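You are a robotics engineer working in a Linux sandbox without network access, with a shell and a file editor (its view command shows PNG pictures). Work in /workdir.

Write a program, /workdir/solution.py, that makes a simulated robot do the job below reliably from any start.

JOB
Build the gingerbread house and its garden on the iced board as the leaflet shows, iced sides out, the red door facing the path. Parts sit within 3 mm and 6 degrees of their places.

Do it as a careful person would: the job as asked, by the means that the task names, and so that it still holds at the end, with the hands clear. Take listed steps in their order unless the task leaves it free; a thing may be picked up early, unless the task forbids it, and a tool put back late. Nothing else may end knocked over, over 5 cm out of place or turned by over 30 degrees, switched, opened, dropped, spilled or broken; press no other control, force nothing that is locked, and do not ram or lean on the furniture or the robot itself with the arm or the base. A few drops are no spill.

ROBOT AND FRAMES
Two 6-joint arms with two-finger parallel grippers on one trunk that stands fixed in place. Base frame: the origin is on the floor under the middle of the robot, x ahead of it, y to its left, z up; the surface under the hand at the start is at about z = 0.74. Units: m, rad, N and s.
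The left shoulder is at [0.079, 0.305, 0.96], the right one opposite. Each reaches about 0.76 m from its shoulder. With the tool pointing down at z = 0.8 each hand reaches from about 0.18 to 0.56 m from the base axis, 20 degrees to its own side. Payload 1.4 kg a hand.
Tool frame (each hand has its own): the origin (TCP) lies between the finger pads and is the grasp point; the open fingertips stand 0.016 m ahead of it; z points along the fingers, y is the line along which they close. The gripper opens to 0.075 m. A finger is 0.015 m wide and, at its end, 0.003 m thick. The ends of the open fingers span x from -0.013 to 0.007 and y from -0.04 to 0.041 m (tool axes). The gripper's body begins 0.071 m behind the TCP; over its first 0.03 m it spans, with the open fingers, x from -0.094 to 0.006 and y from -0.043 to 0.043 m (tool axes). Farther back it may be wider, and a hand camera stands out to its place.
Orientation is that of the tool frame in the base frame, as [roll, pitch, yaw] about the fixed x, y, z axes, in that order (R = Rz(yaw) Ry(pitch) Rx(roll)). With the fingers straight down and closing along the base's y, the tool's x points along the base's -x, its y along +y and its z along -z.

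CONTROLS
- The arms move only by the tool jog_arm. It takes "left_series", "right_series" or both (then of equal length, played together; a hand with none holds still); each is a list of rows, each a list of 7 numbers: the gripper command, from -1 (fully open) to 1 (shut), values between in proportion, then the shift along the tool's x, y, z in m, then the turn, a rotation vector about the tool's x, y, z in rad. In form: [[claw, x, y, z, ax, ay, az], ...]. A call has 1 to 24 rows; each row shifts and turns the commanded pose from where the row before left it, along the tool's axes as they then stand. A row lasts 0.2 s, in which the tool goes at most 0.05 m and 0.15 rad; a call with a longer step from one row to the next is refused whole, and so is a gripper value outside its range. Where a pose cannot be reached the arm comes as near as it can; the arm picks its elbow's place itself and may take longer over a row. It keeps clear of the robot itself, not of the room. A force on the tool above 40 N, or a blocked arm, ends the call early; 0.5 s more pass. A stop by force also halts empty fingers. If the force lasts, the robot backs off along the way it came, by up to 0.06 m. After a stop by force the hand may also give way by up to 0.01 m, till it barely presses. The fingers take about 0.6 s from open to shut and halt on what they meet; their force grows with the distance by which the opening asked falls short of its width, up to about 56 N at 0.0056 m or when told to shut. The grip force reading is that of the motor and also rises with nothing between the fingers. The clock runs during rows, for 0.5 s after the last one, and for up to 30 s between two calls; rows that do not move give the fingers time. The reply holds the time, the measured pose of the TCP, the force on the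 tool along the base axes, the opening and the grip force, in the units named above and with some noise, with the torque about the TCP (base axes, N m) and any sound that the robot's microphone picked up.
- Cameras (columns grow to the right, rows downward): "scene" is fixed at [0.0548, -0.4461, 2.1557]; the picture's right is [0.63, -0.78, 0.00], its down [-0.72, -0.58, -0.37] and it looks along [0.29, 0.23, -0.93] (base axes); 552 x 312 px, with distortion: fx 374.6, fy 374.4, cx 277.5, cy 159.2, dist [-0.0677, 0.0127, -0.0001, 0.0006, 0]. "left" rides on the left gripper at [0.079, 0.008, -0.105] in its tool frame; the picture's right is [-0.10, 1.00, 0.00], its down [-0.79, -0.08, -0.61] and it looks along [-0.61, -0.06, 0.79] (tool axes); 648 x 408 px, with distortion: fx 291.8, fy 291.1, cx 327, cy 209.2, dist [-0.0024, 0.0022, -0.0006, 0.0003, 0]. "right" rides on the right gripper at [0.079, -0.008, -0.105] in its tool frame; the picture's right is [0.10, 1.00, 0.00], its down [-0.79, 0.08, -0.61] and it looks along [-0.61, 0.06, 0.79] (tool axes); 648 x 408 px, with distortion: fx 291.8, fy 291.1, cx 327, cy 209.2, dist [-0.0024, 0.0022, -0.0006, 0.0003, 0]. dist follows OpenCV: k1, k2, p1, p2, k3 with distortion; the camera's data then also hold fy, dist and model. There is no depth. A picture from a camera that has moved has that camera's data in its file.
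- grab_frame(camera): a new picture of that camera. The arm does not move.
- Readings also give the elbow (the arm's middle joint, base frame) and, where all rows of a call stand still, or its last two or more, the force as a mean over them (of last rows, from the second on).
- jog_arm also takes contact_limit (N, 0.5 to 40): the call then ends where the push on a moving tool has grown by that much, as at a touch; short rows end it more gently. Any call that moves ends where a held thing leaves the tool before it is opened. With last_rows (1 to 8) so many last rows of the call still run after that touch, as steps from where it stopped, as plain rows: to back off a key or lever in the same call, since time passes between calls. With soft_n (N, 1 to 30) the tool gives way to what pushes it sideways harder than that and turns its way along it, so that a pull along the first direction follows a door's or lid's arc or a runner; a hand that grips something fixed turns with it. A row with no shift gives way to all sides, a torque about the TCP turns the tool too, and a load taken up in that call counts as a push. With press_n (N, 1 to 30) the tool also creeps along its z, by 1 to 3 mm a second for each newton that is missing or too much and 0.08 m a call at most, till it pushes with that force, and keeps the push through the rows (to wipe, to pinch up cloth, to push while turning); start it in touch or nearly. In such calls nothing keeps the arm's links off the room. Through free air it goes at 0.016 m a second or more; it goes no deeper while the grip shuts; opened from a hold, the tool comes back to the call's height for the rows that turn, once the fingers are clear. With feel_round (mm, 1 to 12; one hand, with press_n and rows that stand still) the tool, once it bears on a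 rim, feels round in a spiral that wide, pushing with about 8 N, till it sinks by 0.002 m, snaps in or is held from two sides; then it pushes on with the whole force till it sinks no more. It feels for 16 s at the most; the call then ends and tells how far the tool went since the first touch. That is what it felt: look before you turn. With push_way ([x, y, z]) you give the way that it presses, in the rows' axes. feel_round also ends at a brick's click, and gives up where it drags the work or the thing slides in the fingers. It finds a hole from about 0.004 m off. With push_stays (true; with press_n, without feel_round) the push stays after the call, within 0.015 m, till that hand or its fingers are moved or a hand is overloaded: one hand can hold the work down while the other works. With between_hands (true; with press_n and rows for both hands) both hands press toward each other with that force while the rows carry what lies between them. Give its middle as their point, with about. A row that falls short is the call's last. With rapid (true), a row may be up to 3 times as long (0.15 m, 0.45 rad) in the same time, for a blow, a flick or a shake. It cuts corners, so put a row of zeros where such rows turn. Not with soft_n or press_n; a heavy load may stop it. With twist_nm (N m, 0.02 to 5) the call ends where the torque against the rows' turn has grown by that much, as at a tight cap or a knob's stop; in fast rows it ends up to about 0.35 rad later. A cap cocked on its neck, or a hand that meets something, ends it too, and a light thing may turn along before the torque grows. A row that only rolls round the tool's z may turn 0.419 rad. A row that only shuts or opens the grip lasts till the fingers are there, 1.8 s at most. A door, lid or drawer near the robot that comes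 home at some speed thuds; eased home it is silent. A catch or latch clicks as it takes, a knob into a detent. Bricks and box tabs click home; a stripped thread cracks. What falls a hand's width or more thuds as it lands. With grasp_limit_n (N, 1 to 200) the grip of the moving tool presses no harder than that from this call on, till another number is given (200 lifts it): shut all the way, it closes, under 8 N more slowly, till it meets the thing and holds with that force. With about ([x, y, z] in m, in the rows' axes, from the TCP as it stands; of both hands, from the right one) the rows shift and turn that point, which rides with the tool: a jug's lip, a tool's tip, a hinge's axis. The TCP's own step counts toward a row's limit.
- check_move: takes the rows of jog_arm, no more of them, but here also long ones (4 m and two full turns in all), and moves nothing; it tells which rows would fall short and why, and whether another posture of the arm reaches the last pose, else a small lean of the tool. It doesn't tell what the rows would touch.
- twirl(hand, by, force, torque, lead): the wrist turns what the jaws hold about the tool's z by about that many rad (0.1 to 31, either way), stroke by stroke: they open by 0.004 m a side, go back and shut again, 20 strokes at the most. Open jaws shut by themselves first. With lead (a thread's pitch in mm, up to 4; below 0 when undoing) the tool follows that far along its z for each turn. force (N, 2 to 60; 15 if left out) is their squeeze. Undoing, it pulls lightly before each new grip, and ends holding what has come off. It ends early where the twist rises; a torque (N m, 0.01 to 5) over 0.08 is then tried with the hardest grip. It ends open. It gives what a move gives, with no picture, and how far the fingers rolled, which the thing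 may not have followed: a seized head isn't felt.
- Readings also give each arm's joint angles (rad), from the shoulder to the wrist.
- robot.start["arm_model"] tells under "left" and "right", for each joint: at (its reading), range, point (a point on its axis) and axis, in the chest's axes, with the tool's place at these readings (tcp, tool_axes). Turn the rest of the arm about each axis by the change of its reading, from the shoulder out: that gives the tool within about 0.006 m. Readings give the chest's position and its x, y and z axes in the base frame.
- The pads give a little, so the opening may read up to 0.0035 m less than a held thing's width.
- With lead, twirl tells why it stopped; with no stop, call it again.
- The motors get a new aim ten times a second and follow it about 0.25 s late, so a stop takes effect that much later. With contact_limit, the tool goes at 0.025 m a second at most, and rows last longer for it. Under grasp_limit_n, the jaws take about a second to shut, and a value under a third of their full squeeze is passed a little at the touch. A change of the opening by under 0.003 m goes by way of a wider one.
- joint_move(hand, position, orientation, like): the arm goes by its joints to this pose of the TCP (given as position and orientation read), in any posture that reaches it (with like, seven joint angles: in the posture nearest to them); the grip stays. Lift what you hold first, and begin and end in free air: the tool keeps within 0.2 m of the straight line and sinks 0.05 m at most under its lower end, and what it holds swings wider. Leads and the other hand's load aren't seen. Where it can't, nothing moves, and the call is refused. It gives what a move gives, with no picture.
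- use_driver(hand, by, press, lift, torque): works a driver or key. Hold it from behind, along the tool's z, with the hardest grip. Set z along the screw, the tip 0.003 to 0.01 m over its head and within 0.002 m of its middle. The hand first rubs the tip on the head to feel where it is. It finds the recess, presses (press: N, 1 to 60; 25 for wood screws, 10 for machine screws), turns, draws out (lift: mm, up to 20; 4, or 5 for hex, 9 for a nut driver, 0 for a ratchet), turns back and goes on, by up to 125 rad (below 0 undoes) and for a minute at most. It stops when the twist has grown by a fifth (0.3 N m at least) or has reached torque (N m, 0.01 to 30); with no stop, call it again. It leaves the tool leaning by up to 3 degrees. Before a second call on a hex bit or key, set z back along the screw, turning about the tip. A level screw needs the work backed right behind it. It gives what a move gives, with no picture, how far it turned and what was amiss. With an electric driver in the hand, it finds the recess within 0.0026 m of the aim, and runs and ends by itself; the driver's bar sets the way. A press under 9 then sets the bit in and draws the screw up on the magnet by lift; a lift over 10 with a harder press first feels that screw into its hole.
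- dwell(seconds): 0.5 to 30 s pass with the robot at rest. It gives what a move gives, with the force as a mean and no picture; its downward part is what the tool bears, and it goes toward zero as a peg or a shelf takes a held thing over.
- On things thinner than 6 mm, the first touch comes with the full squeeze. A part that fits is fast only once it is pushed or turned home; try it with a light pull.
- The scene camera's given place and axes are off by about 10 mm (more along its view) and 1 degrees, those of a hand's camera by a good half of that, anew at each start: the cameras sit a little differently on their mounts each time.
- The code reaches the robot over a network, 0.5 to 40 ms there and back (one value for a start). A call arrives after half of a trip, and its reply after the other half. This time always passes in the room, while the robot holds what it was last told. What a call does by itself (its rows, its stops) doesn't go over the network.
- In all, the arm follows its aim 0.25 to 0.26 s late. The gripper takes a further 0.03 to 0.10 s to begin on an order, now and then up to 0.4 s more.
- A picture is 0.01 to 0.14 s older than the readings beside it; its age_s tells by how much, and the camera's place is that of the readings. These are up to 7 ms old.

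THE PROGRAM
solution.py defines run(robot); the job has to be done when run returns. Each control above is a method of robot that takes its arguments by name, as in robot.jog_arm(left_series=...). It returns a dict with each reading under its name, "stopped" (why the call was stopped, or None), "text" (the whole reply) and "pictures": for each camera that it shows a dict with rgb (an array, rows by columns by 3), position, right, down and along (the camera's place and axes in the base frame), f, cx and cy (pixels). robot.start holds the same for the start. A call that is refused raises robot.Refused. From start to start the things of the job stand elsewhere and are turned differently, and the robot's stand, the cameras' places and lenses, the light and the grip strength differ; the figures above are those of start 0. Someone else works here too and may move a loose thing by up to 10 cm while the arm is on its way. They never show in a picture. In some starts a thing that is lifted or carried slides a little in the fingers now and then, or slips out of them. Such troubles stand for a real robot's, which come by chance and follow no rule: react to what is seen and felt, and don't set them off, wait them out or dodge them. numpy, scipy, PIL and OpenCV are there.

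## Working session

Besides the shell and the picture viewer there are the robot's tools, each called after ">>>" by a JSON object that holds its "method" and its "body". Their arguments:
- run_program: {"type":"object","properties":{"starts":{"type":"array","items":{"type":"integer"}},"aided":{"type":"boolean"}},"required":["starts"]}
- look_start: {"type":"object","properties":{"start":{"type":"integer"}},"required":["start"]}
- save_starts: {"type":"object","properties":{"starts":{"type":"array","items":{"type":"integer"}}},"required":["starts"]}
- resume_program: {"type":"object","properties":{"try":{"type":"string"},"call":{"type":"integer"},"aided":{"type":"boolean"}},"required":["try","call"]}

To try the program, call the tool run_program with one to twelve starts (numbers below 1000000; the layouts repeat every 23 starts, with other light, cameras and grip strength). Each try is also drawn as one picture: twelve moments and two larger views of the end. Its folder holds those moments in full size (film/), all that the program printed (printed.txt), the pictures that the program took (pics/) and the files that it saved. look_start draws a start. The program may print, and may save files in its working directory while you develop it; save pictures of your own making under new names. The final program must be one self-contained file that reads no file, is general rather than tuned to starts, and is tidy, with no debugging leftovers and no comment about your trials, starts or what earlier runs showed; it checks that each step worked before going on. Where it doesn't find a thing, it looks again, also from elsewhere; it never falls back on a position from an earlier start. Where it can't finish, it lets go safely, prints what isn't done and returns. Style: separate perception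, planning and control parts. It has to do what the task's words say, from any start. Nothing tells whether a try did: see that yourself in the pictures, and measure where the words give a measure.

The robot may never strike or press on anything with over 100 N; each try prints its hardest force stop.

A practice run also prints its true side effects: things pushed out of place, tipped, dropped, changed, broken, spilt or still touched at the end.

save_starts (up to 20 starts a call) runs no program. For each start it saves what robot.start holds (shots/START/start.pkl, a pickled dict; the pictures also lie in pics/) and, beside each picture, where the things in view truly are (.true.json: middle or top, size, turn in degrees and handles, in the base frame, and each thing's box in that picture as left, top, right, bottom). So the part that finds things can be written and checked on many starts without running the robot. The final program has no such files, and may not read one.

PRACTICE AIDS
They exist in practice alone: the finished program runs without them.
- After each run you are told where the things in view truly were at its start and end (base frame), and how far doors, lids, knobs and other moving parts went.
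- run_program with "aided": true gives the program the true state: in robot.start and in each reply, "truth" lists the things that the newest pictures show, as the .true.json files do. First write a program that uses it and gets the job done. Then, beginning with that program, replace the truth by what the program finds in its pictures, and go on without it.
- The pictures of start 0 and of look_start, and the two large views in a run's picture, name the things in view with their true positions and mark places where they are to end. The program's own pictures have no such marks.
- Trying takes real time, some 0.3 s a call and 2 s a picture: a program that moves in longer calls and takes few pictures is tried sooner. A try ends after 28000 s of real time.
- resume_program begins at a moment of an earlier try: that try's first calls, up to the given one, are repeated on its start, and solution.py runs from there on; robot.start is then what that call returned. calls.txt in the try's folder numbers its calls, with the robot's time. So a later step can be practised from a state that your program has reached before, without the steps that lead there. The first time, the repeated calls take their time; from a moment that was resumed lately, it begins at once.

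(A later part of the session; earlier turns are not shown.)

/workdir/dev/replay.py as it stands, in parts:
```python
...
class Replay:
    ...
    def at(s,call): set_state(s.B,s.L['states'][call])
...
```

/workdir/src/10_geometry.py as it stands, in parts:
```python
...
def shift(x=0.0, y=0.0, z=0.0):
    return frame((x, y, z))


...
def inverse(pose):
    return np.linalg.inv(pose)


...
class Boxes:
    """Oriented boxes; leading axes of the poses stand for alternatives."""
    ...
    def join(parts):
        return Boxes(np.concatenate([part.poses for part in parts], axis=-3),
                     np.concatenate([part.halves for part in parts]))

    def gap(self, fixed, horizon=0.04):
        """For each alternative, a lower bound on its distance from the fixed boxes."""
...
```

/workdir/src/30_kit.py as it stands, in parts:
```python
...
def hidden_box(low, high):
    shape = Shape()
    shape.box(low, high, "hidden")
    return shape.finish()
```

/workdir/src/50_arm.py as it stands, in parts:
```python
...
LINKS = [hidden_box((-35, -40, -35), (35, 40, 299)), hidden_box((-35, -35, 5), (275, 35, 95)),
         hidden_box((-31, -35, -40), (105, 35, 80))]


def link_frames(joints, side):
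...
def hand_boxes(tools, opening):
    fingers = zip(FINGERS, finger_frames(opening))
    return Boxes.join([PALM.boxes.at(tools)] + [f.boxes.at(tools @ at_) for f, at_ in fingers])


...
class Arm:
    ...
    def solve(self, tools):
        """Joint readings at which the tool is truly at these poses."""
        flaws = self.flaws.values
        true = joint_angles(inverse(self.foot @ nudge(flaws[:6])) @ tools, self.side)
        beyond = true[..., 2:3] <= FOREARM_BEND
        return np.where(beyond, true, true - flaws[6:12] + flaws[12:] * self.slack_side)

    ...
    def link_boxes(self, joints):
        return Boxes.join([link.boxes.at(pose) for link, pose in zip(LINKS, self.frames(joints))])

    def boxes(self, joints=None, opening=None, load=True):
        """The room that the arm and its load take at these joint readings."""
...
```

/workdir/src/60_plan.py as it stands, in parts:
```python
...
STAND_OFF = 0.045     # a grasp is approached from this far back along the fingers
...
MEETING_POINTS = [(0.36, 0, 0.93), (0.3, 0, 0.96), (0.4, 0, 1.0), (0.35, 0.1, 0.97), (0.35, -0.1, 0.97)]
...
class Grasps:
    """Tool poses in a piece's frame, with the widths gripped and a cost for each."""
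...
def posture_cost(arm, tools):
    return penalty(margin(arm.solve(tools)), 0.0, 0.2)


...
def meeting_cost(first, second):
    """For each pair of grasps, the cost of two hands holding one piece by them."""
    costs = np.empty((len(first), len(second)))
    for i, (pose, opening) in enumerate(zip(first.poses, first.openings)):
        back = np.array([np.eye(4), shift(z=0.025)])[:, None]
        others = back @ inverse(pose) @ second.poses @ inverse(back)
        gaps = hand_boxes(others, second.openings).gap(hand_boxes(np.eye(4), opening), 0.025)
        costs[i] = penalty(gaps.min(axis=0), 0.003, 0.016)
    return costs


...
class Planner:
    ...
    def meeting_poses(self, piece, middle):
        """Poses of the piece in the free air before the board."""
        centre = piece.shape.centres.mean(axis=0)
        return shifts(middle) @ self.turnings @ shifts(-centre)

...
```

```bash
cd /workdir; cat src/80_task.py dev/hooks.py dev/x1.py dev/build.py dev/replay.py dev/fit.py dev/pic.py dev/lib.py dev/layouts.py tmp/k8.py; ls runs
```

```text
# ============================================================================
# The task
# ============================================================================

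PADS = np.array([(0, 0, 0.012), (0.007, 0, -0.02), (-0.03, 0, -0.02)])
IN_HAND = np.array([0.002, 0.001, 0.002, 0.03, 0.03, 0.03])
CREEP = np.array([0.0006, 0.0002, 0.0006, 0.006, 0.02, 0.006])
NUDGED = np.array([0.002, 0.002, 0, 0, 0, 0.01])


class Builder:
    def __init__(self, robot):
        self.start = robot.start
        self.world = World(robot.start)
        self.eyes = Eyes(robot, self.world)
        self.planner = Planner(self.world)
        self.drives = {arm: Drive(robot, self.world, arm) for arm in self.world.arms}

    # Getting about

    def go(self, arm, posture):
        """Take the arm to a posture; the other one makes way if it must."""
        world, other = self.world, self.world.other(arm)
        in_the_way = arm.boxes(posture).gap(other.boxes()) < 0.02 and not other.held
        path = None if in_the_way else find_path(world, arm, posture)
        if path is None and np.abs(other.joints - REST).max() > 0.1:
            aside = find_path(world, other, REST)
            if aside is not None:
                self.drives[other].travel(aside)
            path = find_path(world, arm, posture)
        if path is None:
            raise Stuck("no free way for the %s arm" % arm.name)
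        self.drives[arm].travel(path)

    def survey(self):
        """Find the board, the racks and the leaflet, and learn how the arms err."""
        world, eyes = self.world, self.eyes
        overhead = View(self.start["pictures"]["scene"], world.overhead, [])
        for body in [world.board] + world.racks + [world.leaflet]:
            eyes.find(overhead, body)
        for arm in world.arms:
            eyes.calibrate(arm, arm.sight)
        for arm, rack in zip(world.arms[::-1], world.racks[::-1]):
            for body, high in ((world.board, 0.33), (rack, 0.3)):
                spot = body.pose[:3, 3] if body not in world.unknown else (
                    0.5, 0.3 * arm.side * (body is rack), TABLE_Z)
                tools = looking_at(arm, spot, (high,))
                postures = arm.solve(tools)
                merit = np.minimum(margin(postures), 0.4) - 0.3 * np.abs(postures - REST).sum(axis=1)
                self.go(arm, postures[np.argmax(merit - 9 * (tools[:, 2, 3] < 0.92))])
                view = eyes.view(arm)
                members = world.on(body)
                if body in world.unknown or not eyes.match([view], members, members, ROUGH):
                    eyes.find(view, body)
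            self.go(arm, REST)

    # Looking

    def look_at_support(self, arm, support, stages):
        members = self.world.on(support)
        if support is not self.world.board:
            self.world.belief.loosen(support, NUDGED)
        if not self.eyes.match([self.eyes.view(arm)], members, members, stages):
            raise Stuck("the %s is not where it was" % support.name)

    def look_at_held(self, piece, arms, others, stages):
        """Measure a held piece along with other bodies, allowing for a slip."""
        views = [self.eyes.view(arm) for arm in arms]
        self.world.belief.loosen(piece, CREEP)
        if not self.eyes.match(views, [piece] + others, [piece], stages, 0.6):
            self.world.belief.loosen(piece, 4 * IN_HAND)
            if not self.eyes.match(views, [piece] + others, [piece], ROUGH):
                raise Stuck("the %s is not in the fingers as it was" % piece.name)

    # Taking and passing

    def close_in(self, arm, piece, grasp, look):
        """From the stand-off, bring the open fingers round a piece and grip it."""
        drive = self.drives[arm]
        look(NORMAL)
        drive.settle(piece.pose @ grasp.poses @ shift(z=-STAND_OFF), PADS, 0.002, 2)
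        drive.glide(piece.pose @ grasp.poses @ shift(z=-0.003))
        look(FINE)
        drive.settle(piece.pose @ grasp.poses, PADS, 0.0012)
        if not drive.pinch(grasp.widths):
            drive.jaws(grasp.openings)
            drive.glide(arm.tool.pose @ shift(z=-STAND_OFF))
            raise Stuck("the %s hand missed the %s" % (arm.name, piece.name))
        piece.attach(arm.tool)
        arm.held, arm.width = piece, grasp.widths
        self.world.belief.doubt(piece, IN_HAND)

    def let_go(self, arm):
        drive = self.drives[arm]
        drive.jaws(arm.width + LEEWAY)
        arm.held = None
        drive.glide(arm.tool.pose @ shift(z=-STAND_OFF), free=False)

    def take(self, arm, piece, grasp):
        drive, support = self.drives[arm], piece.parent
        drive.prepare(grasp.openings)
        self.go(arm, arm.solve(piece.pose @ grasp.poses @ shift(z=-STAND_OFF)))
        self.close_in(arm, piece, grasp, lambda stages: self.look_at_support(arm, support, stages))
        lifted = shift(z=LIFT) @ arm.tool.pose
        drive.glide(lifted, pace=0.006, free=False)
        drive.settle(lifted, PADS, 0.006, 2)

    def hand_over(self, giver, grasp):
        piece, taker = giver.held, self.world.other(giver)
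        postures = self.planner.meeting(giver, grasp)
        if not postures:
            raise Stuck("the hands cannot meet")
        self.go(giver, postures[0])
        fingers = taker.fingers + giver.fingers
        self.look_at_held(piece, self.watch(giver, piece, [giver.tool.pose], giver.fingers)[1:], fingers, NORMAL)

        def look(stages):
            if not self.eyes.match([self.eyes.view(taker), self.eyes.view(giver)],
                                   [piece] + fingers, [piece] + fingers, stages):
                raise Stuck("the hands do not see each other")

        self.drives[taker].prepare(grasp.openings)
        self.go(taker, taker.solve(piece.pose @ grasp.poses @ shift(z=-STAND_OFF - 0.01)))
        self.close_in(taker, piece, grasp, look)
        self.let_go(giver)

    # Putting in place

    def watch(self, arm, piece, tools, built):
        """Post the free hand where its camera sees the piece, out of the way of these tool poses."""
        world, watcher = self.world, self.world.other(arm)
        keep_out = Boxes.join([arm.boxes(arm.solve(tool)) for tool in tools])
        if watcher.opening < 0.06:
            self.drives[watcher].jaws(FULL_OPENING)
        for posture in viewpoint(world, watcher, piece, built, JOINTS[piece.name], keep_out,
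                                 sharpness(world, arm, piece, built))[:4]:
            path = find_path(world, watcher, posture)
            if path is not None:
                self.drives[watcher].travel(path)
                return [arm, watcher]
        return [arm]

    def insert(self, arm, place, seat):
        world, drive, piece = self.world, self.drives[arm], arm.held
        joints = JOINTS[piece.name]

        def tool_at(height):
            return world.board.pose @ shifts(place.way * height) @ seat @ inverse(piece.local)

        def misses():
            return apply(inverse(world.board.pose) @ piece.pose, joints) - apply(seat, joints)

        def height():
            return (misses() @ place.way).mean()

        def look(stages=FINE):
            self.look_at_held(piece, cameras, world.on(world.board), stages)

        self.go(arm, arm.solve(tool_at(place.depth + 0.016)))
        cameras = self.watch(arm, piece, [arm.tool.pose, tool_at(0), tool_at(0) @ shift(z=-STAND_OFF)],
                             world.on(world.board))
        look(NORMAL)
        drive.glide(tool_at(height()), tool_at(place.mouth + HOVER + 0.002), pace=0.006)
        look()
        for peck in range(40):
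            self.note("hover", misses())
            level = height()
            aim = max(min(level, place.mouth + 0.004) - 0.011, -0.003)
            drive.glide(tool_at(level), tool_at(aim), pace=0.004, free=False)
            self.note("peck", misses())
            if height() < 0.002 or height() > aim + 0.0045 and peck % 2:
                look()
                self.note("seen", misses())
            if height() < 0.002:
                break
            if height() > aim + 0.0045:
                drive.glide(shifts(world.board.pose[:3, :3] @ place.way * 0.004) @ arm.tool.pose,
                            tool_at(height() + HOVER), pace=0.007)
        else:
            raise Stuck("the %s does not go in" % place.name)
        piece.attach(world.board)
        self.let_go(arm)
        piece.local = seat.copy()
        world.belief.doubt(piece, 2 * SEATED)
        if not self.eyes.match([self.eyes.view(camera) for camera in cameras], world.on(world.board), [piece], FINE):
            raise Stuck("the %s did not stay in its place" % place.name)
        self.note("placed", misses())
        place.piece = piece

    def note(self, word, misses):
        pass

    def advance(self, place):
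        """Do the next thing that brings a piece nearer to this place."""
        world, planner = self.world, self.planner
        holder = next((arm for arm in world.arms if arm.held), None)
        if holder is None:
            placed = [other.piece for other in world.places]
            route = min((planner.route(piece, place, [(arm, planner.takes(arm, piece)) for arm in world.arms])
                         for piece in world.pieces if piece.name == place.kind and piece not in placed),
                        key=lambda route: route.cost)
        else:
            hold = Grasps([inverse(holder.held.local)], [holder.width], [0.0])
            route = planner.route(holder.held, place, [(holder, hold)])
        if not np.isfinite(route.cost):
            raise Stuck("no way to bring the %s to its place" % place.name)
        self.route = route
        if holder is None:
            self.take(route.holds[0][0], route.piece, route.holds[0][1])
        elif len(route.holds) > 1:
            self.hand_over(holder, route.holds[1][1])
        else:
            self.insert(holder, place, planner.leaves(holder, place, hold)[1][0])

# ---- development hooks (not part of the final program) ----
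import pickle,time,zlib,base64,traceback
np.set_printoptions(precision=2,suppress=True,linewidth=190)
class Spy:
    def __init__(s,robot):
        s.robot=robot;s.start=robot.start;s.Refused=robot.Refused;s.n=0;s.log=[];s.truth=robot.start.get('truth');s.pics=0;s.t=0
    def __getattr__(s,name):
        f=getattr(s.robot,name)
        def call(**kw):
            s.n+=1;r=f(**kw)
            if r.get('truth'): s.truth=r['truth']
            s.t=r.get('time',s.t)
            k={a:b for a,b in r.items() if a!='pictures'}
            k['pictures']={c:{a:b for a,b in p.items() if a!='rgb'} for c,p in (r.get('pictures') or {}).items()}
            for c,p in (r.get('pictures') or {}).items(): p['call']=s.n+CALL0;p['cam']=c;s.pics+=1
            s.log.append((name,kw,k))
            if r.get('stopped'): print('  !! call',s.n+CALL0,'STOPPED',r['stopped'])
            for line in r.get('text','').split('\n'):
                if any(w in line.lower() for w in ('sound','heard','thud','click','crack','short','reach','clear')) and name!='check_move': print('  !! call',s.n+CALL0,line[:300])
            return r
        return call
CALL0=0;SPY=None;B=None;FITS=[];STATES={}
def all_bodies(W): return [W.overhead,W.board,W.leaflet]+W.racks+W.pieces+[b for a in W.arms for b in [a.tool,a.camera]+a.fingers]
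def get_state(B):
    W=B.world;L=all_bodies(W);T=L+[a.flaws for a in W.arms];ix=lambda b:None if b is None else T.index(b)
    plain=lambda o:{k:copy.deepcopy(v) for k,v in vars(o).items() if isinstance(v,(np.ndarray,float,int,bool,np.floating))}
    return dict(bodies=[(b.local.copy(),ix(b.parent)) for b in L],unknown=[ix(b) for b in W.unknown],slots=[(ix(t),r) for t,r in W.belief.slots.items()],cov=W.belief.covariance.copy(),
      arms=[(plain(a),a.flaws.values.copy(),ix(a.held),plain(B.drives[a])) for a in W.arms],places=[ix(p.piece) for p in W.places])
def set_state(B,S):
    W=B.world;L=all_bodies(W);T=L+[a.flaws for a in W.arms];at_=lambda i:None if i is None else T[i]
    for b,(l,p) in zip(L,S['bodies']): b.local=l.copy();b.parent=at_(p)
    W.unknown=[T[i] for i in S['unknown']];W.belief.slots={T[i]:r for i,r in S['slots']};W.belief.covariance=S['cov'].copy()
    for a,(p,f,h,d) in zip(W.arms,S['arms']): vars(a).update(copy.deepcopy(p));a.flaws.values=f.copy();a.held=at_(h);vars(B.drives[a]).update(copy.deepcopy(d))
    for p,i in zip(W.places,S['places']): p.piece=at_(i)
def mark(tag=''):
    STATES[SPY.n+CALL0]=get_state(B);print('== call %d t=%.0f real=%.0f %s'%(SPY.n+CALL0,SPY.t,time.time()-T0,tag),flush=True)
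_V=View.__init__
def _vi(s,picture,camera,bodies): _V(s,picture,camera,bodies);s.call=(picture.get('call',0),camera.name.split()[0])
View.__init__=_vi
_F=Fit.__init__;STAGE={ROUGH:'R',NORMAL:'N',FINE:'F'}
def _fi(s,belief,views,wanted,stages=NORMAL):
    L=all_bodies(B.world) if B else None
    if B: FITS.append(dict(state=get_state(B),views=[v.call for v in views],wanted=[L.index(b) for b in wanted],stages=stages))
    _F(s,belief,views,wanted,stages)
    if not B: return
    ag=['%s %d/%.2f'%(b.name,*s.agreement([b])) for b in wanted if s.agreement([b])[0]>10]
    mv=['%s %.1f/%.0f'%(b.name,norm(p[:3])*1e3,norm(p[3:])*1e3) for b,p in zip(s.free,s.step.reshape(-1,6)) if norm(p[:3])>7e-4 or norm(p[3:])>0.012]
    if VERBOSE: print('   fit%d %s %s: %s | %s'%(len(FITS)-1,STAGE.get(stages,'?'),' '.join('%d%s'%(c,n[0]) for c,n in FITS[-1]['views']),', '.join(ag),', '.join(mv)))
Fit.__init__=_fi
_G=Drive.glide
def _gl(s,*goals,**k):
    goal=goals[-1];e0=goal[:3,3]-s.arm.tool.pose[:3,3];q0=s.arm.joints;want=s.arm.solve(goal)-s.arm.solve(s.arm.tool.pose)
    r=_G(s,*goals,**k);e=s.arm.tool.pose[:3,3]-goal[:3,3]
    if VERBOSE>1: print('   glide%d %s by %s left %s rot %.0f | dq %s miss %s'%(SPY.n+CALL0,s.arm.name[0],np.round(e0*1e3,1),np.round(e*1e3,1),norm(offset(goal,s.arm.tool.pose)[3:])*1e3,np.round(want*1e3).astype(int),np.round((s.arm.joints-q0-want)*1e3).astype(int)))
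    return r
Drive.glide=_gl
def _note(s,word,m):
    arm=next((a for a in s.world.arms if a.held),None)
    print('   %d %s %s'%(SPY.n+CALL0,word,' '.join('(%.1f %.1f %.1f)'%tuple(x*1e3) for x in m)),'' if arm is None or word!='peck' else 'F %s sq %.1f'%(SPY.log[-1][2][arm.name+'_force'],arm.squeeze))
Builder.note=_note
_P=Drive.pinch
def _pi(s,w):
    r=_P(s,w);print('   %d pinch %s %.1f -> %.1f mm %.1f N'%(SPY.n+CALL0,s.arm.name,w*1e3,s.arm.opening*1e3,s.arm.squeeze));return r
Drive.pinch=_pi
def _wrap(name):
    f=getattr(Builder,name)
    def g(s,*a):
        print(' > %s: cost %.1f %s'%(name,s.route.cost,[desc(*h) for h in s.route.holds]));r=f(s,*a)
        for arm in s.world.arms:
            if arm.held: print('   held off plan by',np.round(offset(a[-1].poses,inverse(arm.held.local))*1e3,1))
        return r
    setattr(Builder,name,g)
for _n in ('take','hand_over','insert'): _wrap(_n)
VERBOSE=1;STATE=None
def desc(a,g):
    P=g.poses;return '%s(w%.0f at %.0f,%.0f z%s y%s c%.1f)'%(a.name[0],g.widths*1e3,P[0,3]*1e3,P[2,3]*1e3,np.round(P[:3,2],1).tolist(),np.round(P[:3,1],1).tolist(),g.costs)
def run(robot):
    global SPY,B,T0
    T0=time.time();SPY=Spy(robot)
    if STATE:
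        SPY.start,state=pickle.loads(zlib.decompress(base64.b64decode(STATE)));SPY.t=robot.start.get('time',0)
        for p in SPY.start['pictures'].values(): p['rgb']=np.zeros(p['rgb'],np.uint8)
    START=dict(SPY.start,pictures={c:dict(p,rgb=p['rgb'].shape) for c,p in SPY.start['pictures'].items()})
    B=Builder(SPY)
    if STATE: set_state(B,state)
    try: main(B)
    except Exception: print(traceback.format_exc())
    mark('end; pictures %d'%SPY.pics)
    for a in B.world.arms: print(a.name,'flaws',np.round(a.flaws.values*1e3,1),'droop',np.round(B.drives[a].droop*1e3,1))
    for f in FITS: f['state']['cov']=f['state']['cov'][np.triu_indices(len(f['state']['cov']))]
    open('log.pkl','wb').write(zlib.compress(pickle.dumps(dict(log=SPY.log,fits=FITS,states=STATES,call0=CALL0,start=START))))
def main(B):
    W=B.world
    if not STATE: B.survey();mark('surveyed')
    for pl in W.places[:UPTO]:
        n=0
        while pl.piece is None and n<6: B.advance(pl);mark(pl.name);n+=1
UPTO=2
"""build.py EXPERIMENT [TRY CALL] : writes solution.py with hooks; build.py final"""
import sys,glob,pickle,zlib,base64
s=''.join(open(f).read() for f in sorted(glob.glob('/workdir/src/*.py')))
if sys.argv[1]!='final':
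    s+=open('/workdir/dev/hooks.py').read()+open('/workdir/dev/'+sys.argv[1]+'.py').read()
    if len(sys.argv)>2:
        L=pickle.loads(zlib.decompress(open('/workdir/runs/%s/log.pkl'%sys.argv[2],'rb').read()));c=int(sys.argv[3])
        st=L.get('start')
        if st is None:
            st=pickle.load(open('/workdir/shots/%s/start.pkl'%sys.argv[2].split('start')[1],'rb'))
            for p in st['pictures'].values(): p['rgb']=p['rgb'].shape
        s+='\nCALL0=%d\nSTATE=%r\n'%(c,base64.b64encode(zlib.compress(pickle.dumps((st,L['states'][c])))).decode())
compile(s,'solution.py','exec');open('/workdir/solution.py','w').write(s);print(len(s.split('\n')),'lines')
"""Offline: restore a run's fit and draw it.  exec(open('dev/replay.py').read()); R=Replay('025')"""
exec(open('/workdir/dev/lib.py').read())
sys.path.insert(0,'/workdir/dev')
import zlib
from pic import pics_of
_h=open('/workdir/dev/hooks.py').read()
exec(_h[_h.index('def all_bodies'):_h.index('def mark')])
_PL=[]
class Replay:
    def __init__(s,run):
        s.dir,s.L,s.P=pics_of(run);st=copy.deepcopy(s.L['start'])
        for c,p in st['pictures'].items():
            f=s.dir+'/pics/000_%s.png'%c
            p['rgb']=cv2.imread(f)[:,:,::-1].copy() if _g.glob(f) else np.zeros(p['rgb'],np.uint8)
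        class R: start=st
        s.B=Builder(R);s.W=s.B.world
    def reply(s,call): return s.L['log'][call-1-s.L['call0']][2]
    def view(s,call,cam=None):
        W=s.W
        if call==0:
            cam=cam or 'scene';p=s.B.start['pictures'][cam]
        else:
            name,kw,k=s.L['log'][call-1-s.L['call0']];cam=kw['camera']
            p=dict(k['pictures'][cam],rgb=cv2.imread(s.P[call])[:,:,::-1].copy())
        return View(p,{'scene':W.overhead,'left':W.arms[0].camera,'right':W.arms[1].camera}[cam],W.bodies())
    def at(s,call): set_state(s.B,s.L['states'][call])
    def before_fit(s,i):
        f=s.L['fits'][i];S=dict(f['state']);c=S['cov']
        if c.ndim==1:
            n=int((np.sqrt(8*len(c)+1)-1)/2);M=np.zeros((n,n));M[np.triu_indices(n)]=c;S['cov']=M+M.T-np.diag(M.diagonal())
        set_state(s.B,S);L=all_bodies(s.W)
        return [s.view(*v) for v in f['views']],[L[k] for k in f['wanted']],f['stages']
    def fit(s,i):
        V,wanted,stages=s.before_fit(i);F=Fit(s.W.belief,V,wanted,stages);F.accept();return F
def crop(I,box,scale=1):
    x0,y0,x1,y1=[int(v*scale) for v in box];return I[y0:y1,x0:x1]
def photo(v):
    I=np.clip(v.photo,0,255).astype(np.uint8)[:,:,::-1];return np.ascontiguousarray(I[::-1,::-1] if v.size[0]>600 else I)
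def outline(v,s=4,bodies=None):
    """photo enlarged, with the model's face borders"""
    w=v.but(lens=scaled_lens(v.lens,s/2),size=(v.size[0]*s//2,v.size[1]*s//2));D=Drawing(w,1);F=D.faces
    I=cv2.resize(np.clip(v.photo,0,255).astype(np.uint8)[:,:,::-1],None,fx=s,fy=s,interpolation=cv2.INTER_CUBIC)
    key=D.bodies[F]*100+D.paints[F]
    e=np.zeros(F.shape,bool);e[1:]|=key[1:]!=key[:-1];e[:,1:]|=key[:,1:]!=key[:,:-1]
    I[e]=(0.4*I[e]+0.6*np.array([255,255,0])).astype(np.uint8)
    return np.ascontiguousarray(I[::-1,::-1]) if v.size[0]>600 else I
"""fit.py RUN fitindex... : photo, model, overlay for each view"""
exec(open('/workdir/dev/replay.py').read())
R=Replay(sys.argv[1]);ims=[]
for i in sys.argv[2:]:
    F=R.fit(int(i))
    for e in F.edges:
        v=e.view.but(bodies=R.W.bodies());o=overlay(e,1)
        ims+=[o,synth(v)]
mont(ims,2,'tmp/a.png')
"""pic.py RUN cols scale call[:cam][:x0,y0,x1,y1] ... -> tmp/a.png ; calls are hook call numbers"""
import sys,glob,json,cv2,numpy as np,re
sys.path.insert(0,'/workdir/tmp')
from mont import mont
import pickle,zlib
def pics_of(run):
    d=glob.glob('/workdir/runs/%s*'%run)[0]
    L=pickle.loads(zlib.decompress(open(d+'/log.pkl','rb').read()))
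    fs=[f for f in sorted(glob.glob(d+'/pics/*.png'),key=lambda f:int(f.split('/')[-1].split('_')[0])) if not f.split('/')[-1].startswith('000_')]
    calls=[(i+1+L['call0'],kw['camera']) for i,(n,kw,k) in enumerate(L['log']) if n=='grab_frame']
    fs=fs[len(fs)-len(calls):] if calls else []
    P={c:f for (c,cam),f in zip(calls,fs)}
    for (c,cam),f in zip(calls,fs): assert cam in f,(c,cam,f)
    return d,L,P
if __name__=='__main__':
    d,L,P=pics_of(sys.argv[1]);ims=[];lab=[]
    for a in sys.argv[4:]:
        p=a.split(':');f=P[int(p[0])];I=cv2.imread(f)
        if 'scene' not in f: I=np.ascontiguousarray(I[::-1,::-1])
        if len(p)>1: x0,y0,x1,y1=map(int,p[1].split(','));I=I[y0:y1,x0:x1]
        ims.append(I);lab.append(p[0]+f.split('_')[-1][0])
    mont(ims,int(sys.argv[2]),'/workdir/tmp/a.png',float(sys.argv[3]),lab)
import glob as _g,pickle,json,time,sys
for _f in sorted(_g.glob('/workdir/src/*.py')): exec(compile(open(_f).read(),_f,'exec'))
np.set_printoptions(precision=3,suppress=True,linewidth=170)
sys.path.insert(0,'/workdir/tmp')
from mont import mont
def overlay(e,s=2):
    v=e.view;I=cv2.resize(np.clip(v.photo,0,255).astype(np.uint8)[:,:,::-1],None,fx=s,fy=s,interpolation=cv2.INTER_CUBIC)
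    for p,o in zip(e.pixels,e.found() if len(e.pixels) else []):
        q=(p+.5)*s*e.shrink-.5
        cv2.circle(I,(int(q[0]*8),int(q[1]*8)),int(3*s),(0,255,0) if o else (255,0,255),-1,cv2.LINE_AA,3)
    return np.ascontiguousarray(I[::-1,::-1]) if v.size[0]>600 else I
def synth(v,learn=True):
    I=np.clip(Drawing(v,1).paint(v.photo,learn),0,255).astype(np.uint8)[:,:,::-1]
    return np.ascontiguousarray(I[::-1,::-1] if v.size[0]>600 else I)
def start_of(n): return pickle.load(open(f'/workdir/shots/{n}/start.pkl','rb'))
def truth_of(n):
    T={}
    for f in _g.glob(f'/workdir/shots/{n}/pics/*.true.json'):
        for t in json.load(open(f))['things']:
            for k,m in (('iced house board','board'),('wall panel rack','panel rack'),('garden piece rack','garden rack')):
                if t['name']==k: T[m]=(t['centre'][0],t['centre'][1],t['yaw'])
    return T
BOARDS={}
def true_world(n):
    st=start_of(n);W=World(st);T=truth_of(n);F=pickle.load(open('/workdir/tmp/found_all.pkl','rb'))[n]
    for r in W.racks: x,y,a=T[r.name];r.local=shift(x,y,RACK_Z)@turn(z=a*DEG)
    err=np.mean([F[r.name][:2,3]-r.local[:2,3] for r in W.racks if r.name in F],axis=0)
    if 'board' in T: b=T['board'][:2]
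    else:
        b=F['board'][:2,3]-err if 'board' in F else np.array([0.555,-0.05])
        b=(0.505+round((b[0]-0.505)/0.05)*0.05,round(b[1]/0.05)*0.05)
    W.board.local=shift(*b,BOARD_Z)@FACING
    W.unknown=[]
    if 'leaflet' in F: W.leaflet.local=shift(*(-err),0)@F['leaflet']
    else: W.unknown=[W.leaflet]
    return W
exec(open('/workdir/dev/lib.py').read());exec(open('/workdir/dev/layouts.py').read())
PL=None;thin=sys.argv[1]=='thin'
for n in map(int,sys.argv[2:]):
    W=true_world(n)
    if PL is None:
        PL=Planner(W)
        if thin: PL.grasps={k:g[g.widths<0.012] for k,g in PL.grasps.items()}
    PL.world=W;line=[];t=time.time()
    for pl in W.places:
        P=[p for p in W.pieces if p.name==pl.kind and p.parent is not W.board]
        R=min((PL.route(p,pl,[(a,PL.takes(a,p)) for a in W.arms]) for p in P),key=lambda r:r.cost);p=R.piece
        line.append('%4.1f:%-7s'%(R.cost,''.join(a.name[0].upper() if g.widths>0.012 else a.name[0] for a,g in R.holds)));p.parent=W.board;p.local=pl.pose
    print('%2d'%n,W.board.pose[:2,3],*[l[:9] for l in line],'%.0fs'%(time.time()-t),flush=True)
002_start1
004_start2
005_start2
006_start2
007_start2
007_start25
008_start2
009_start2
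010_start2
011_start2
012_start2
013_start2
014_start2
015_start2
016_start2
017_start2
018_start2
019_start2
020_start2
021_start2
022_start2
023_start2
024_start12
024_start3
024_start40
024_start7
025_start2
026_start2
027_start2
028_start2
029_start2
030_start2
031_start2
```

```bash
cd /workdir; cat runs/031_start2/printed.txt | cut -c1-260; ls runs/031_start2; cat tmp/thin.txt | head -30; cat tmp/all.txt | head -30
```

```text
 > take: cost 9.8 ['l(w7 at 56,38 z[0.0, 0.0, -1.0] y[-0.0, -1.0, -0.0] c1.9)', 'r(w7 at -28,48 z[0.7, 0.0, -0.7] y[-0.0, -1.0, -0.0] c2.8)']
   fit0 N 15l: panel rack 212/0.04, door gable 21/0.33, window gable 201/0.78, roof 168/0.68, wall 54/0.98, wall 248/0.88 | left camera 1.2/9, left hand 2.9/17, panel rack 1.9/2
   fit1 F 18l: panel rack 273/0.42, window gable 202/0.49, roof 182/0.76, wall 31/1.00, wall 292/0.91 | panel rack 1.5/0
   23 pinch left 6.7 -> 7.3 mm 7.5 N
   held off plan by [-0.6  0.4 -4.2  1.2 -0.5 -1.9]
== call 26 t=58 real=44 back gable
 > hand_over: cost 8.1 ['l(w7 at 55,42 z[-0.0, 0.0, -1.0] y[0.0, -1.0, -0.0] c0.0)', 'r(w7 at -28,48 z[0.7, 0.0, -0.7] y[-0.0, -1.0, -0.0] c2.7)']
Traceback (most recent call last):
  File "solution.py", line 2096, in run
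    try: main(B)
         ~~~~^^^
  File "solution.py", line 2107, in main
    while pl.piece is None and n<6: B.advance(pl);mark(pl.name);n+=1
                                    ~~~~~~~~~^^^^
  File "solution.py", line 2007, in advance
    self.hand_over(holder, route.holds[1][1])
    ~~~~~~~~~~~~~~^^^^^^^^^^^^^^^^^^^^^^^^^^^
  File "solution.py", line 2078, in g
    print(' > %s: cost %.1f %s'%(name,s.route.cost,[desc(*h) for h in s.route.holds]));r=f(s,*a)
                                                                                         ~^^^^^^
  File "solution.py", line 1908, in hand_over
    raise Stuck("the hands cannot meet")
<run_path>.Stuck: the hands cannot meet

== call 26 t=58 real=44 end; pictures 2
left flaws [ -0.4  -2.2  -0.7   9.3 -10.3   3.3  -0.7   9.1  -3.7 -12.6   8.5  72.1   3.2  -0.9   0.3   0.8  -0.1   0. ] droop [-2.1  8.1 -2.2 -1.7 -0.2 -3.1]
right flaws [  0.6   4.1  -3.3  -4.  -20.    5.7   1.4   2.    8.6 -21.9  46.6  40.6   2.8  -0.    0.    0.1   1.   -0.1] droop [ 0.2  2.5 -3.4  2.8  1.9 -1.3]
calls.txt
film
film.png
log.pkl
pics
printed.txt
solution.py
 0 [ 0.505 -0.15 ] 11.6:rlr   inf:      2.5:r     7.3:lr    1.2:r     7.2:lr    2.3:r     0.9:r     0.7:r     0.4:r     0.2:r     0.5:r     0.5:r    5s
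 1 [ 0.555 -0.05 ]  inf:      inf:      6.3:l    12.7:lr    6.5:lr    7.6:lr    4.3:r    12.5:rlr  10.3:rlr   1.3:r     0.6:r     1.1:r     0.8:r    6s
 2 [ 0.505 -0.1  ]  7.0:lr    0.6:l     6.1:lr   11.4:lr    5.7:lr    5.3:l     2.6:r     1.0:r     1.1:r     0.5:r     0.3:r     0.6:r     0.6:r    6s
 3 [0.555 0.   ]  inf:      7.3:lr    2.5:l     8.8:lr    1.3:r     6.9:lr   12.2:rl   12.6:rlr  10.5:rlr  10.7:rlr   9.9:rlr   1.3:r     1.2:r    16s
 4 [ 0.505 -0.15 ] 12.0:rlr   inf:      2.5:r    11.7:lr    1.4:r     7.6:lr    2.2:r     0.9:r     0.9:r     2.8:l     0.3:r     1.7:r     0.5:r    4s
 5 [0.505 0.   ] 10.3:lrl   0.6:l     2.9:l     2.6:l     5.7:lr    8.2:lr    7.0:r    12.4:rlr   2.4:r     0.7:r     0.4:r     0.6:r     0.5:r    14s
 6 [0.505 0.   ]  inf:      inf:      1.4:l     2.6:l     6.2:lr    7.7:lr    3.7:r    12.4:rlr   0.8:r     0.7:r     0.5:r     0.6:r     0.5:r    6s
 7 [0.555 0.05 ]  inf:      9.7:lrl   1.4:l    11.1:lr    1.3:l     6.6:lr    7.6:l    12.5:rlr  10.2:rlr   0.3:l     0.8:r     0.5:l     0.9:l    14s
 8 [0.505 0.   ]  5.5:lr    1.0:l     1.1:l     2.6:l     6.5:lr    7.3:lr    3.7:r    12.4:rlr   2.2:r     0.7:r     0.4:r     0.6:l     0.7:r    7s
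 9 [0.505 0.   ]  inf:      inf:      1.2:l     2.6:l     inf:      inf:      3.7:r    12.5:rlr  10.3:rlr   0.9:r     0.5:r     0.6:l     1.0:r    6s
10 [ 0.505 -0.05 ]  inf:      inf:      2.6:l     6.8:lr    9.5:lr    inf:      3.5:r    12.4:rlr   0.9:r     0.6:r     0.3:r     0.6:l     0.6:r    7s
11 [0.505 0.05 ]  5.9:lr    9.7:lrl   1.0:l     1.5:l     1.0:l     6.7:lr    4.9:r    12.5:rlr  10.2:rlr   1.7:r     0.7:r     0.6:l     0.7:r    10s
12 [ 0.505 -0.05 ]  5.7:lr    0.6:l     1.8:r    11.2:lr    1.2:r     7.1:lr    6.8:r    12.5:rlr  10.6:rlr   1.4:r     1.3:r     0.7:r     0.6:r    8s
13 [ 0.505 -0.05 ]  6.2:lr    0.5:l     6.6:lr   11.4:lr    5.6:lr    7.2:lr    3.5:r    12.5:rlr   1.0:r     0.6:r     0.3:r     0.9:r     0.6:r    8s
14 [ 0.505 -0.05 ]  5.2:lr    2.8:l     1.5:r     7.2:lr    0.6:r     7.1:lr    3.5:r    12.4:rlr   0.8:r     0.6:l     0.3:r     0.5:l     0.6:r    8s
15 [ 0.505 -0.05 ]  5.4:lr    0.8:l     2.5:r    11.2:lr    1.1:r     7.2:lr    3.4:r    12.5:rlr   1.2:r     0.6:r     0.4:r     0.9:r     0.6:r    8s
16 [ 0.555 -0.15 ]  inf:      1.2:r     1.3:r     6.8:lr    0.6:r     7.2:lr    3.5:r     1.6:r    10.2:rlr   0.9:r     0.5:r     0.7:r     0.6:r    3s
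17 [ 0.555 -0.1  ]  inf:      1.3:l     7.5:lr   12.1:lr    5.6:lr    9.3:lr    6.8:r    12.5:rlr   1.4:r     0.7:r     0.4:r     0.6:r     0.5:r    6s
18 [ 0.505 -0.05 ] 12.0:lrl   0.4:l     6.6:lr   11.8:lr    5.6:lr    8.3:lr    3.5:r    12.4:rlr   0.8:r     0.6:r     0.4:r     0.6:r     0.5:r    9s
19 [ 0.555 -0.05 ]  inf:      5.9:l     2.7:r     7.5:lr    0.6:r     7.1:lr   10.9:rl   12.5:rlr   1.6:r     1.1:r     0.4:r     0.9:r     0.6:r    10s
20 [ 0.505 -0.1  ] 10.6:rlr   inf:      3.3:l    11.4:rl    2.8:r     7.3:lr    2.5:r     1.0:r     1.0:r     0.6:r     0.3:r     0.6:r     0.6:r    6s
21 [ 0.505 -0.05 ]  2.0:l     1.2:r     1.5:r     6.7:lr    0.6:r     7.1:lr    3.4:r    12.4:rlr   0.7:r     0.6:r     0.5:r     0.6:r     0.5:r    6s
22 [ 0.505 -0.1  ]  6.4:lr    0.7:l     1.4:r    11.3:lr    1.2:r     4.7:l     5.8:r     1.0:r     0.8:r     0.6:r     0.3:r     0.6:r     0.5:r    5s
 0 [ 0.505 -0.15 ] 11.0:rlR   2.0:L     2.5:r     7.3:lr    1.2:r     7.2:lr    2.3:r     0.9:r     0.7:r     0.4:r     0.2:r     0.5:r     0.5:r    5s
 2 [ 0.505 -0.1  ]  7.0:lr    0.6:l     6.1:lr   11.4:lr    5.7:lr    5.3:l     2.6:r     1.0:r     1.1:r     0.5:r     0.3:r     0.6:r     0.6:r    6s
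 4 [ 0.505 -0.15 ] 11.4:rlR   2.0:L     2.5:r    11.7:lr    1.4:r     7.6:lr    2.2:r     0.9:r     0.9:r     2.8:l     0.3:r     1.7:r     0.5:r    5s
 7 [0.555 0.05 ]  9.6:lR    2.0:L     1.4:l    11.1:lr    1.3:l     6.6:lr    7.6:l    12.5:rlr  10.2:rlr   0.3:l     0.8:r     0.5:l     0.9:l    10s
 9 [0.505 0.   ]  8.0:Lr    2.0:L     1.2:l     2.6:l     inf:      inf:      3.7:r    12.5:rlr  10.3:rlr   0.9:r     0.5:r     0.6:l     1.0:r    5s
12 [ 0.505 -0.05 ]  5.7:lr    0.6:l     1.8:r    11.2:lr    1.2:r     7.1:lr    6.8:r    12.5:rlr  10.6:rlr   1.4:r     1.3:r     0.7:r     0.6:r    8s
15 [ 0.505 -0.05 ]  5.4:lr    0.8:l     2.5:r    11.2:lr    1.1:r     7.2:lr    3.4:r    12.5:rlr   1.2:r     0.6:r     0.4:r     0.9:r     0.6:r    7s
20 [ 0.505 -0.1  ]  9.5:Lr    2.0:L     3.3:l    11.4:rl    2.8:r     7.3:lr    2.5:r     1.0:r     1.0:r     0.6:r     0.3:r     0.6:r     0.6:r    3s
```

>>> {"method": "look_start", "body": {"start": 2}}

```text
time: 0.0
left_position: [0.3002, 0.3977, 0.9602]
left_orientation: [3.128, -0.014, -3.138]
left_force: [-0.2, -0.6, 0.3]
left_wrist_torque: [0.0, 0.0, 0.0]
left_grip_width: 0.0753
left_finger_force: 0.0
left_joint angles: [-0.321, 0.119, 0.0, 1.78, 1.25, 1.588, -0.318]
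left_elbow: [0.1078, 0.3164, 1.2197]
right_position: [0.2076, -0.5216, 0.9627]
right_orientation: [-3.135, -0.002, 3.136]
right_force: [-1.0, 0.2, 0.0]
right_wrist_torque: [0.01, 0.0, 0.0]
right_grip_width: 0.0748
right_finger_force: 0.0
right_joint angles: [-0.855, 0.08, 0.0, 1.812, 1.246, 1.576, -0.85]
right_elbow: [0.0866, -0.3306, 1.2226]
chest position: [0.0001, -0.0002, 0.96]
chest axes: [[1.0, 0.0, 0.0], [0.0, 1.0, 0.0], [0.0, 0.0, 1.0]]
pictures: runs/032_start2/pics/000_scene.png, runs/032_start2/pics/000_right.png, runs/032_start2/pics/000_left.png
```

View /workdir/runs/031_start2/film.png

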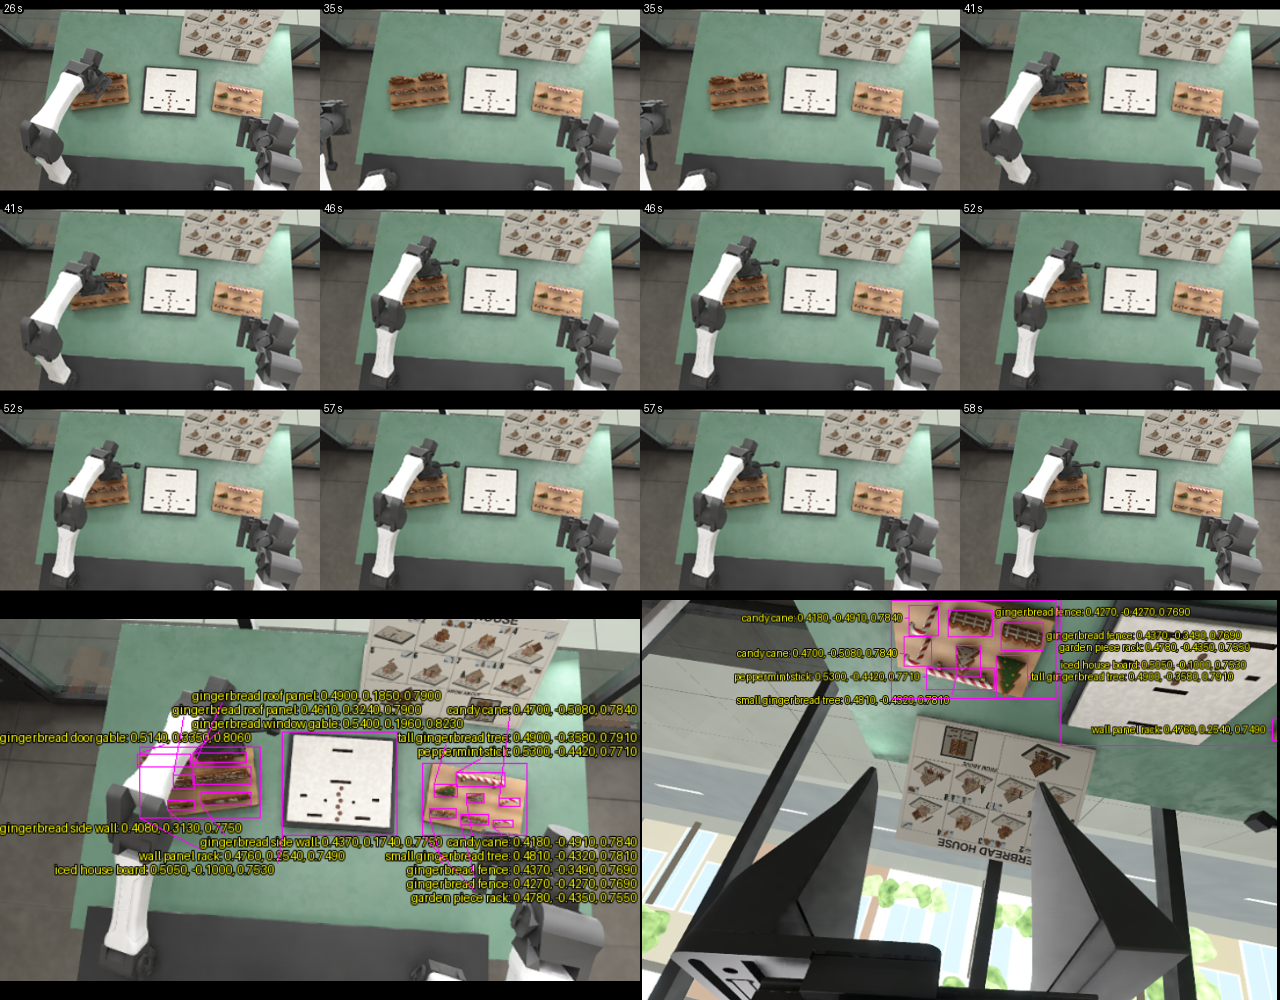

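```bash
cd /workdir; cat > tmp/m1.py <<'E'
exec(open('/workdir/dev/replay.py').read())
R=Replay('031');R.at(26);W=R.W;PL=R.B.planner
giver=W.arms[0];piece=giver.held;taker=W.arms[1]
hold = Grasps([inverse(piece.local)], [giver.width], [0.0])
route=PL.route(piece,W.places[0],[(giver,hold)]);grasp=route.holds[1][1]
poses = np.concatenate([PL.meeting_poses(piece, middle) for middle in MEETING_POINTS])
giving, taking = poses @ inverse(piece.local), poses @ grasp.poses
back = shift(z=-STAND_OFF)
stops = [(giver, giving), (giver, giving @ back), (taker, taking), (taker, taking @ back)]
costs = sum(posture_cost(arm, tools) for arm, tools in stops)
print(np.isfinite(costs).sum())
obstacles=W.obstacles()
for index in np.argsort(costs)[:15]:
    gives, takes = giver.solve(giving[index]), taker.solve(taking[index])
    print(index//700,costs[index],[float(arm.boxes(arm.solve(tools[index])).gap(obstacles)) for arm, tools in stops],giver.link_boxes(gives).gap(taker.boxes(takes)),taker.link_boxes(takes).gap(giver.boxes(gives)),gives,takes)
E
python3 tmp/m1.py
```

```text
59
0 0.14379689263800005 [0.03404480425856521, 0.03752301159236204, 0.031544433448771475, 0.03445002465896019] -0.03553413129814506 0.04 [ 0.931  0.136  2.03   0.482  1.918 -0.366] [0.465 0.17  1.951 0.608 1.12  1.472]
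4 0.1660068531782026 [0.02922759494464272, 0.03137395289846315, 0.026835820043652064, 0.024617375205587544] -0.028095380088433215 0.04 [ 1.139  0.319  1.743  0.484  2.153 -0.57 ] [ 0.184 -0.338  2.423  0.358  1.057  1.47 ]
2 0.16927497591670237 [0.03480705634304829, 0.03770443694679221, 0.03299135266398348, 0.028879553332905594] -0.021702588878990455 0.04 [ 0.967  0.11   2.45  -0.69   2.262 -0.695] [ 0.642 -0.092  2.056  0.305  1.643  1.227]
4 0.17100891510359387 [0.03314256262275078, 0.038700854790626876, 0.029189339706559375, 0.027388048447796493] -0.03340844190494351 0.04 [ 1.055  0.164  2.207 -0.252  1.884 -0.467] [ 0.518 -0.227  2.062  0.81   1.677  1.49 ]
1 0.1858597459454202 [0.038550797881860305, 0.036224387833868416, 0.03394126936053868, 0.03139671071330044] -0.03977376135235211 0.04 [ 1.092 -0.007  2.049  0.665  1.991 -0.211] [ 0.561 -0.063  2.074  0.682  1.161  1.565]
2 0.19913039429285706 [0.03318668687347742, 0.035544646534769464, 0.028895287914889017, 0.030196261786786638] -0.033785253462859904 0.04 [ 0.838  0.167  1.713  0.739  1.872 -0.451] [0.414 0.27  1.546 0.933 1.1   1.421]
4 0.2092744576535639 [0.027507890488156467, 0.02881975299705314, 0.036633201041421815, 0.03532347908286107] -0.03994691263613975 0.04 [ 1.097  0.407  1.501  0.8    1.994 -0.206] [0.172 0.012 1.949 0.904 1.017 1.166]
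0 0.2303732087880136 [0.019512084701764628, 0.006175162740949428, 0.02723169012746049, 0.02842929450609158] -0.045222830638299405 0.04 [ 1.041  0.099  2.354 -0.107  2.184  0.132] [0.659 0.328 1.538 0.986 1.538 1.077]
2 0.2512155509089873 [0.036435868774291974, 0.03724374732421756, 0.03440532384183456, 0.030272325809654277] -0.023783012789186958 0.04 [ 0.872  0.06   1.963  0.405  1.987 -0.811] [ 0.478 -0.049  2.09   0.319  1.258  1.7  ]
2 0.2587001567335502 [0.03680250723459949, 0.03103298019031736, 0.03150462652978317, 0.03307607602116208] -0.033504609090617324 0.04 [ 0.732 -0.067  2.333 -0.177  1.604 -0.631] [0.694 0.161 1.565 0.949 1.76  1.648]
3 0.2629830345141535 [0.03200259044174081, 0.029443176206584376, 0.02784913260874944, 0.030108539693793374] -0.03234493521997253 0.04 [ 0.718 -0.228  2.226  0.592  1.81  -0.558] [0.71  0.299 1.636 0.715 1.23  1.705]
0 0.2645157789475831 [0.029180176977115085, 0.03002205870991719, 0.031812107172512594, 0.026913367199501242] -0.022086051191183197 0.04 [ 1.085  0.322  2.606 -1.025  2.375 -0.646] [ 0.736 -0.129  2.375  0.032  1.715  1.288]
0 0.3099048357877041 [0.035960784746027485, 0.036816751034747186, 0.03340878486307636, 0.028041798117518862] -0.024616507282252995 0.04 [ 0.974  0.072  2.237  0.157  2.053 -0.724] [ 0.55  -0.079  2.419  0.009  1.31   1.752]
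1 0.32606233678430907 [0.005015152011785304, 0.0003331403362729357, 0.03167881559646507, 0.03272192882877978] -0.03629566832668964 0.04 [ 1.226 -0.06   2.349  0.169  2.311  0.308] [0.769 0.152 1.634 1.069 1.571 1.182]
4 0.346562193746316 [0.029157706199193945, 0.031442116758979954, 0.0339875075284263, 0.034960474664385566] -0.03788792702851343 0.04 [1.194 0.321 1.866 0.248 2.289 0.274] [0.427 0.092 1.668 1.097 1.47  0.856]
```

```bash
cd /workdir; python3 - <<'E'
import re
p='src/60_plan.py';s=open(p).read()
s=s.replace('''    costs = np.empty((len(first), len(second)))
    for i, (pose, opening) in enumerate(zip(first.poses, first.openings)):
        back = np.array([np.eye(4), shift(z=0.025)])[:, None]
        others = back @ inverse(pose) @ second.poses @ inverse(back)
        gaps = hand_boxes(others, second.openings).gap(hand_boxes(np.eye(4), opening), 0.025)
''','''    def room(tools, openings):
        return Boxes.join([hand_boxes(tools, openings), WRIST.boxes.at(tools)])

    costs = np.empty((len(first), len(second)))
    for i, (pose, opening) in enumerate(zip(first.poses, first.openings)):
        back = np.array([np.eye(4), shift(z=0.025)])[:, None]
        others = back @ inverse(pose) @ second.poses @ inverse(back)
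        gaps = room(others, second.openings).gap(room(np.eye(4), opening), 0.025)
''')
open(p,'w').write(s)
p='src/50_arm.py';s=open(p).read()
s=s.replace('''         hidden_box((-31, -35, -40), (105, 35, 80))]
''','''         hidden_box((-31, -35, -40), (105, 35, 80))]
WRIST = hidden_box((-119, -75, -260), (31, 75, -130))  # in the tool's axes, however the wrist is bent
''')
open(p,'w').write(s)
E
python3 tmp/m1.py | head -5;  python3 tmp/k8.py all 2 3 7 12 17 20 1
```

```text
71
4 0.1555403898370944 [0.03314256262275078, 0.038700854790626876, 0.03210451513445936, 0.03016108985554858] 0.029298366177448257 0.04 [ 1.055  0.164  2.207 -0.252  1.884 -0.467] [ 0.223 -0.128  2.016  0.814  1.28   1.224]
2 0.1582380536723834 [0.03480705634304829, 0.03770443694679221, 0.03507083056336388, 0.03416839754110709] 0.03506363980461791 0.04 [ 0.967  0.11   2.45  -0.69   2.262 -0.695] [0.419 0.059 1.857 0.465 1.235 1.067]
0 0.1687353670463027 [0.03404480425856521, 0.03752301159236204, 0.026602971515115453, 0.027948573459159326] 0.026664592051980573 0.04 [ 0.931  0.136  2.03   0.482  1.918 -0.366] [0.303 0.377 1.866 0.633 0.804 1.263]
2 0.1760106118352804 [0.036435868774291974, 0.03724374732421756, 0.033423035347924734, 0.03637180923351574] 0.03699379835320035 0.04 [ 0.872  0.06   1.963  0.405  1.987 -0.811] [0.282 0.115 2.079 0.209 0.86  1.554]
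 2 [ 0.505 -0.1  ]  7.9:lr    0.6:l     6.1:lr   11.4:lr    5.7:lr    5.3:l     2.6:r     1.0:r     1.1:r     0.5:r     0.3:r     0.6:r     0.6:r    6s
 3 [0.555 0.   ]  9.7:lR    2.0:L     2.5:l     8.8:lr    1.3:r     6.9:lr   12.2:rl   12.6:rlr  10.5:rlr  10.7:rlr   9.9:rlr   1.3:r     1.2:r    16s
 7 [0.555 0.05 ]  9.6:lR    2.0:L     1.4:l    11.1:lr    1.3:l     6.6:lr    7.6:l    12.5:rlr  10.2:rlr   0.3:l     0.8:r     0.5:l     0.9:l    10s
12 [ 0.505 -0.05 ]  5.7:lr    0.6:l     1.8:r    11.2:lr    1.2:r     7.1:lr    6.8:r    12.5:rlr  10.6:rlr   1.4:r     1.3:r     0.7:r     0.6:r    8s
17 [ 0.555 -0.1  ] 11.5:lrL   1.3:l     7.5:lr   12.1:lr    5.6:lr    9.9:lr    6.8:r    12.5:rlr   1.4:r     0.7:r     0.4:r     0.6:r     0.5:r    8s
20 [ 0.505 -0.1  ]  9.5:Lr    2.0:L     3.3:l    11.4:rl    2.8:r     7.3:lr    2.5:r     1.0:r     1.0:r     0.6:r     0.3:r     0.6:r     0.6:r    4s
 1 [ 0.555 -0.05 ] 12.7:LrL   1.9:L     6.3:l    12.7:lr    6.5:lr    7.6:lr    4.3:r    12.5:rlr  10.3:rlr   1.3:r     0.6:r     1.1:r     0.8:r    7s
```

```bash
cd /workdir; python3 dev/build.py x1 031_start2 26
```

```text
2116 lines
```

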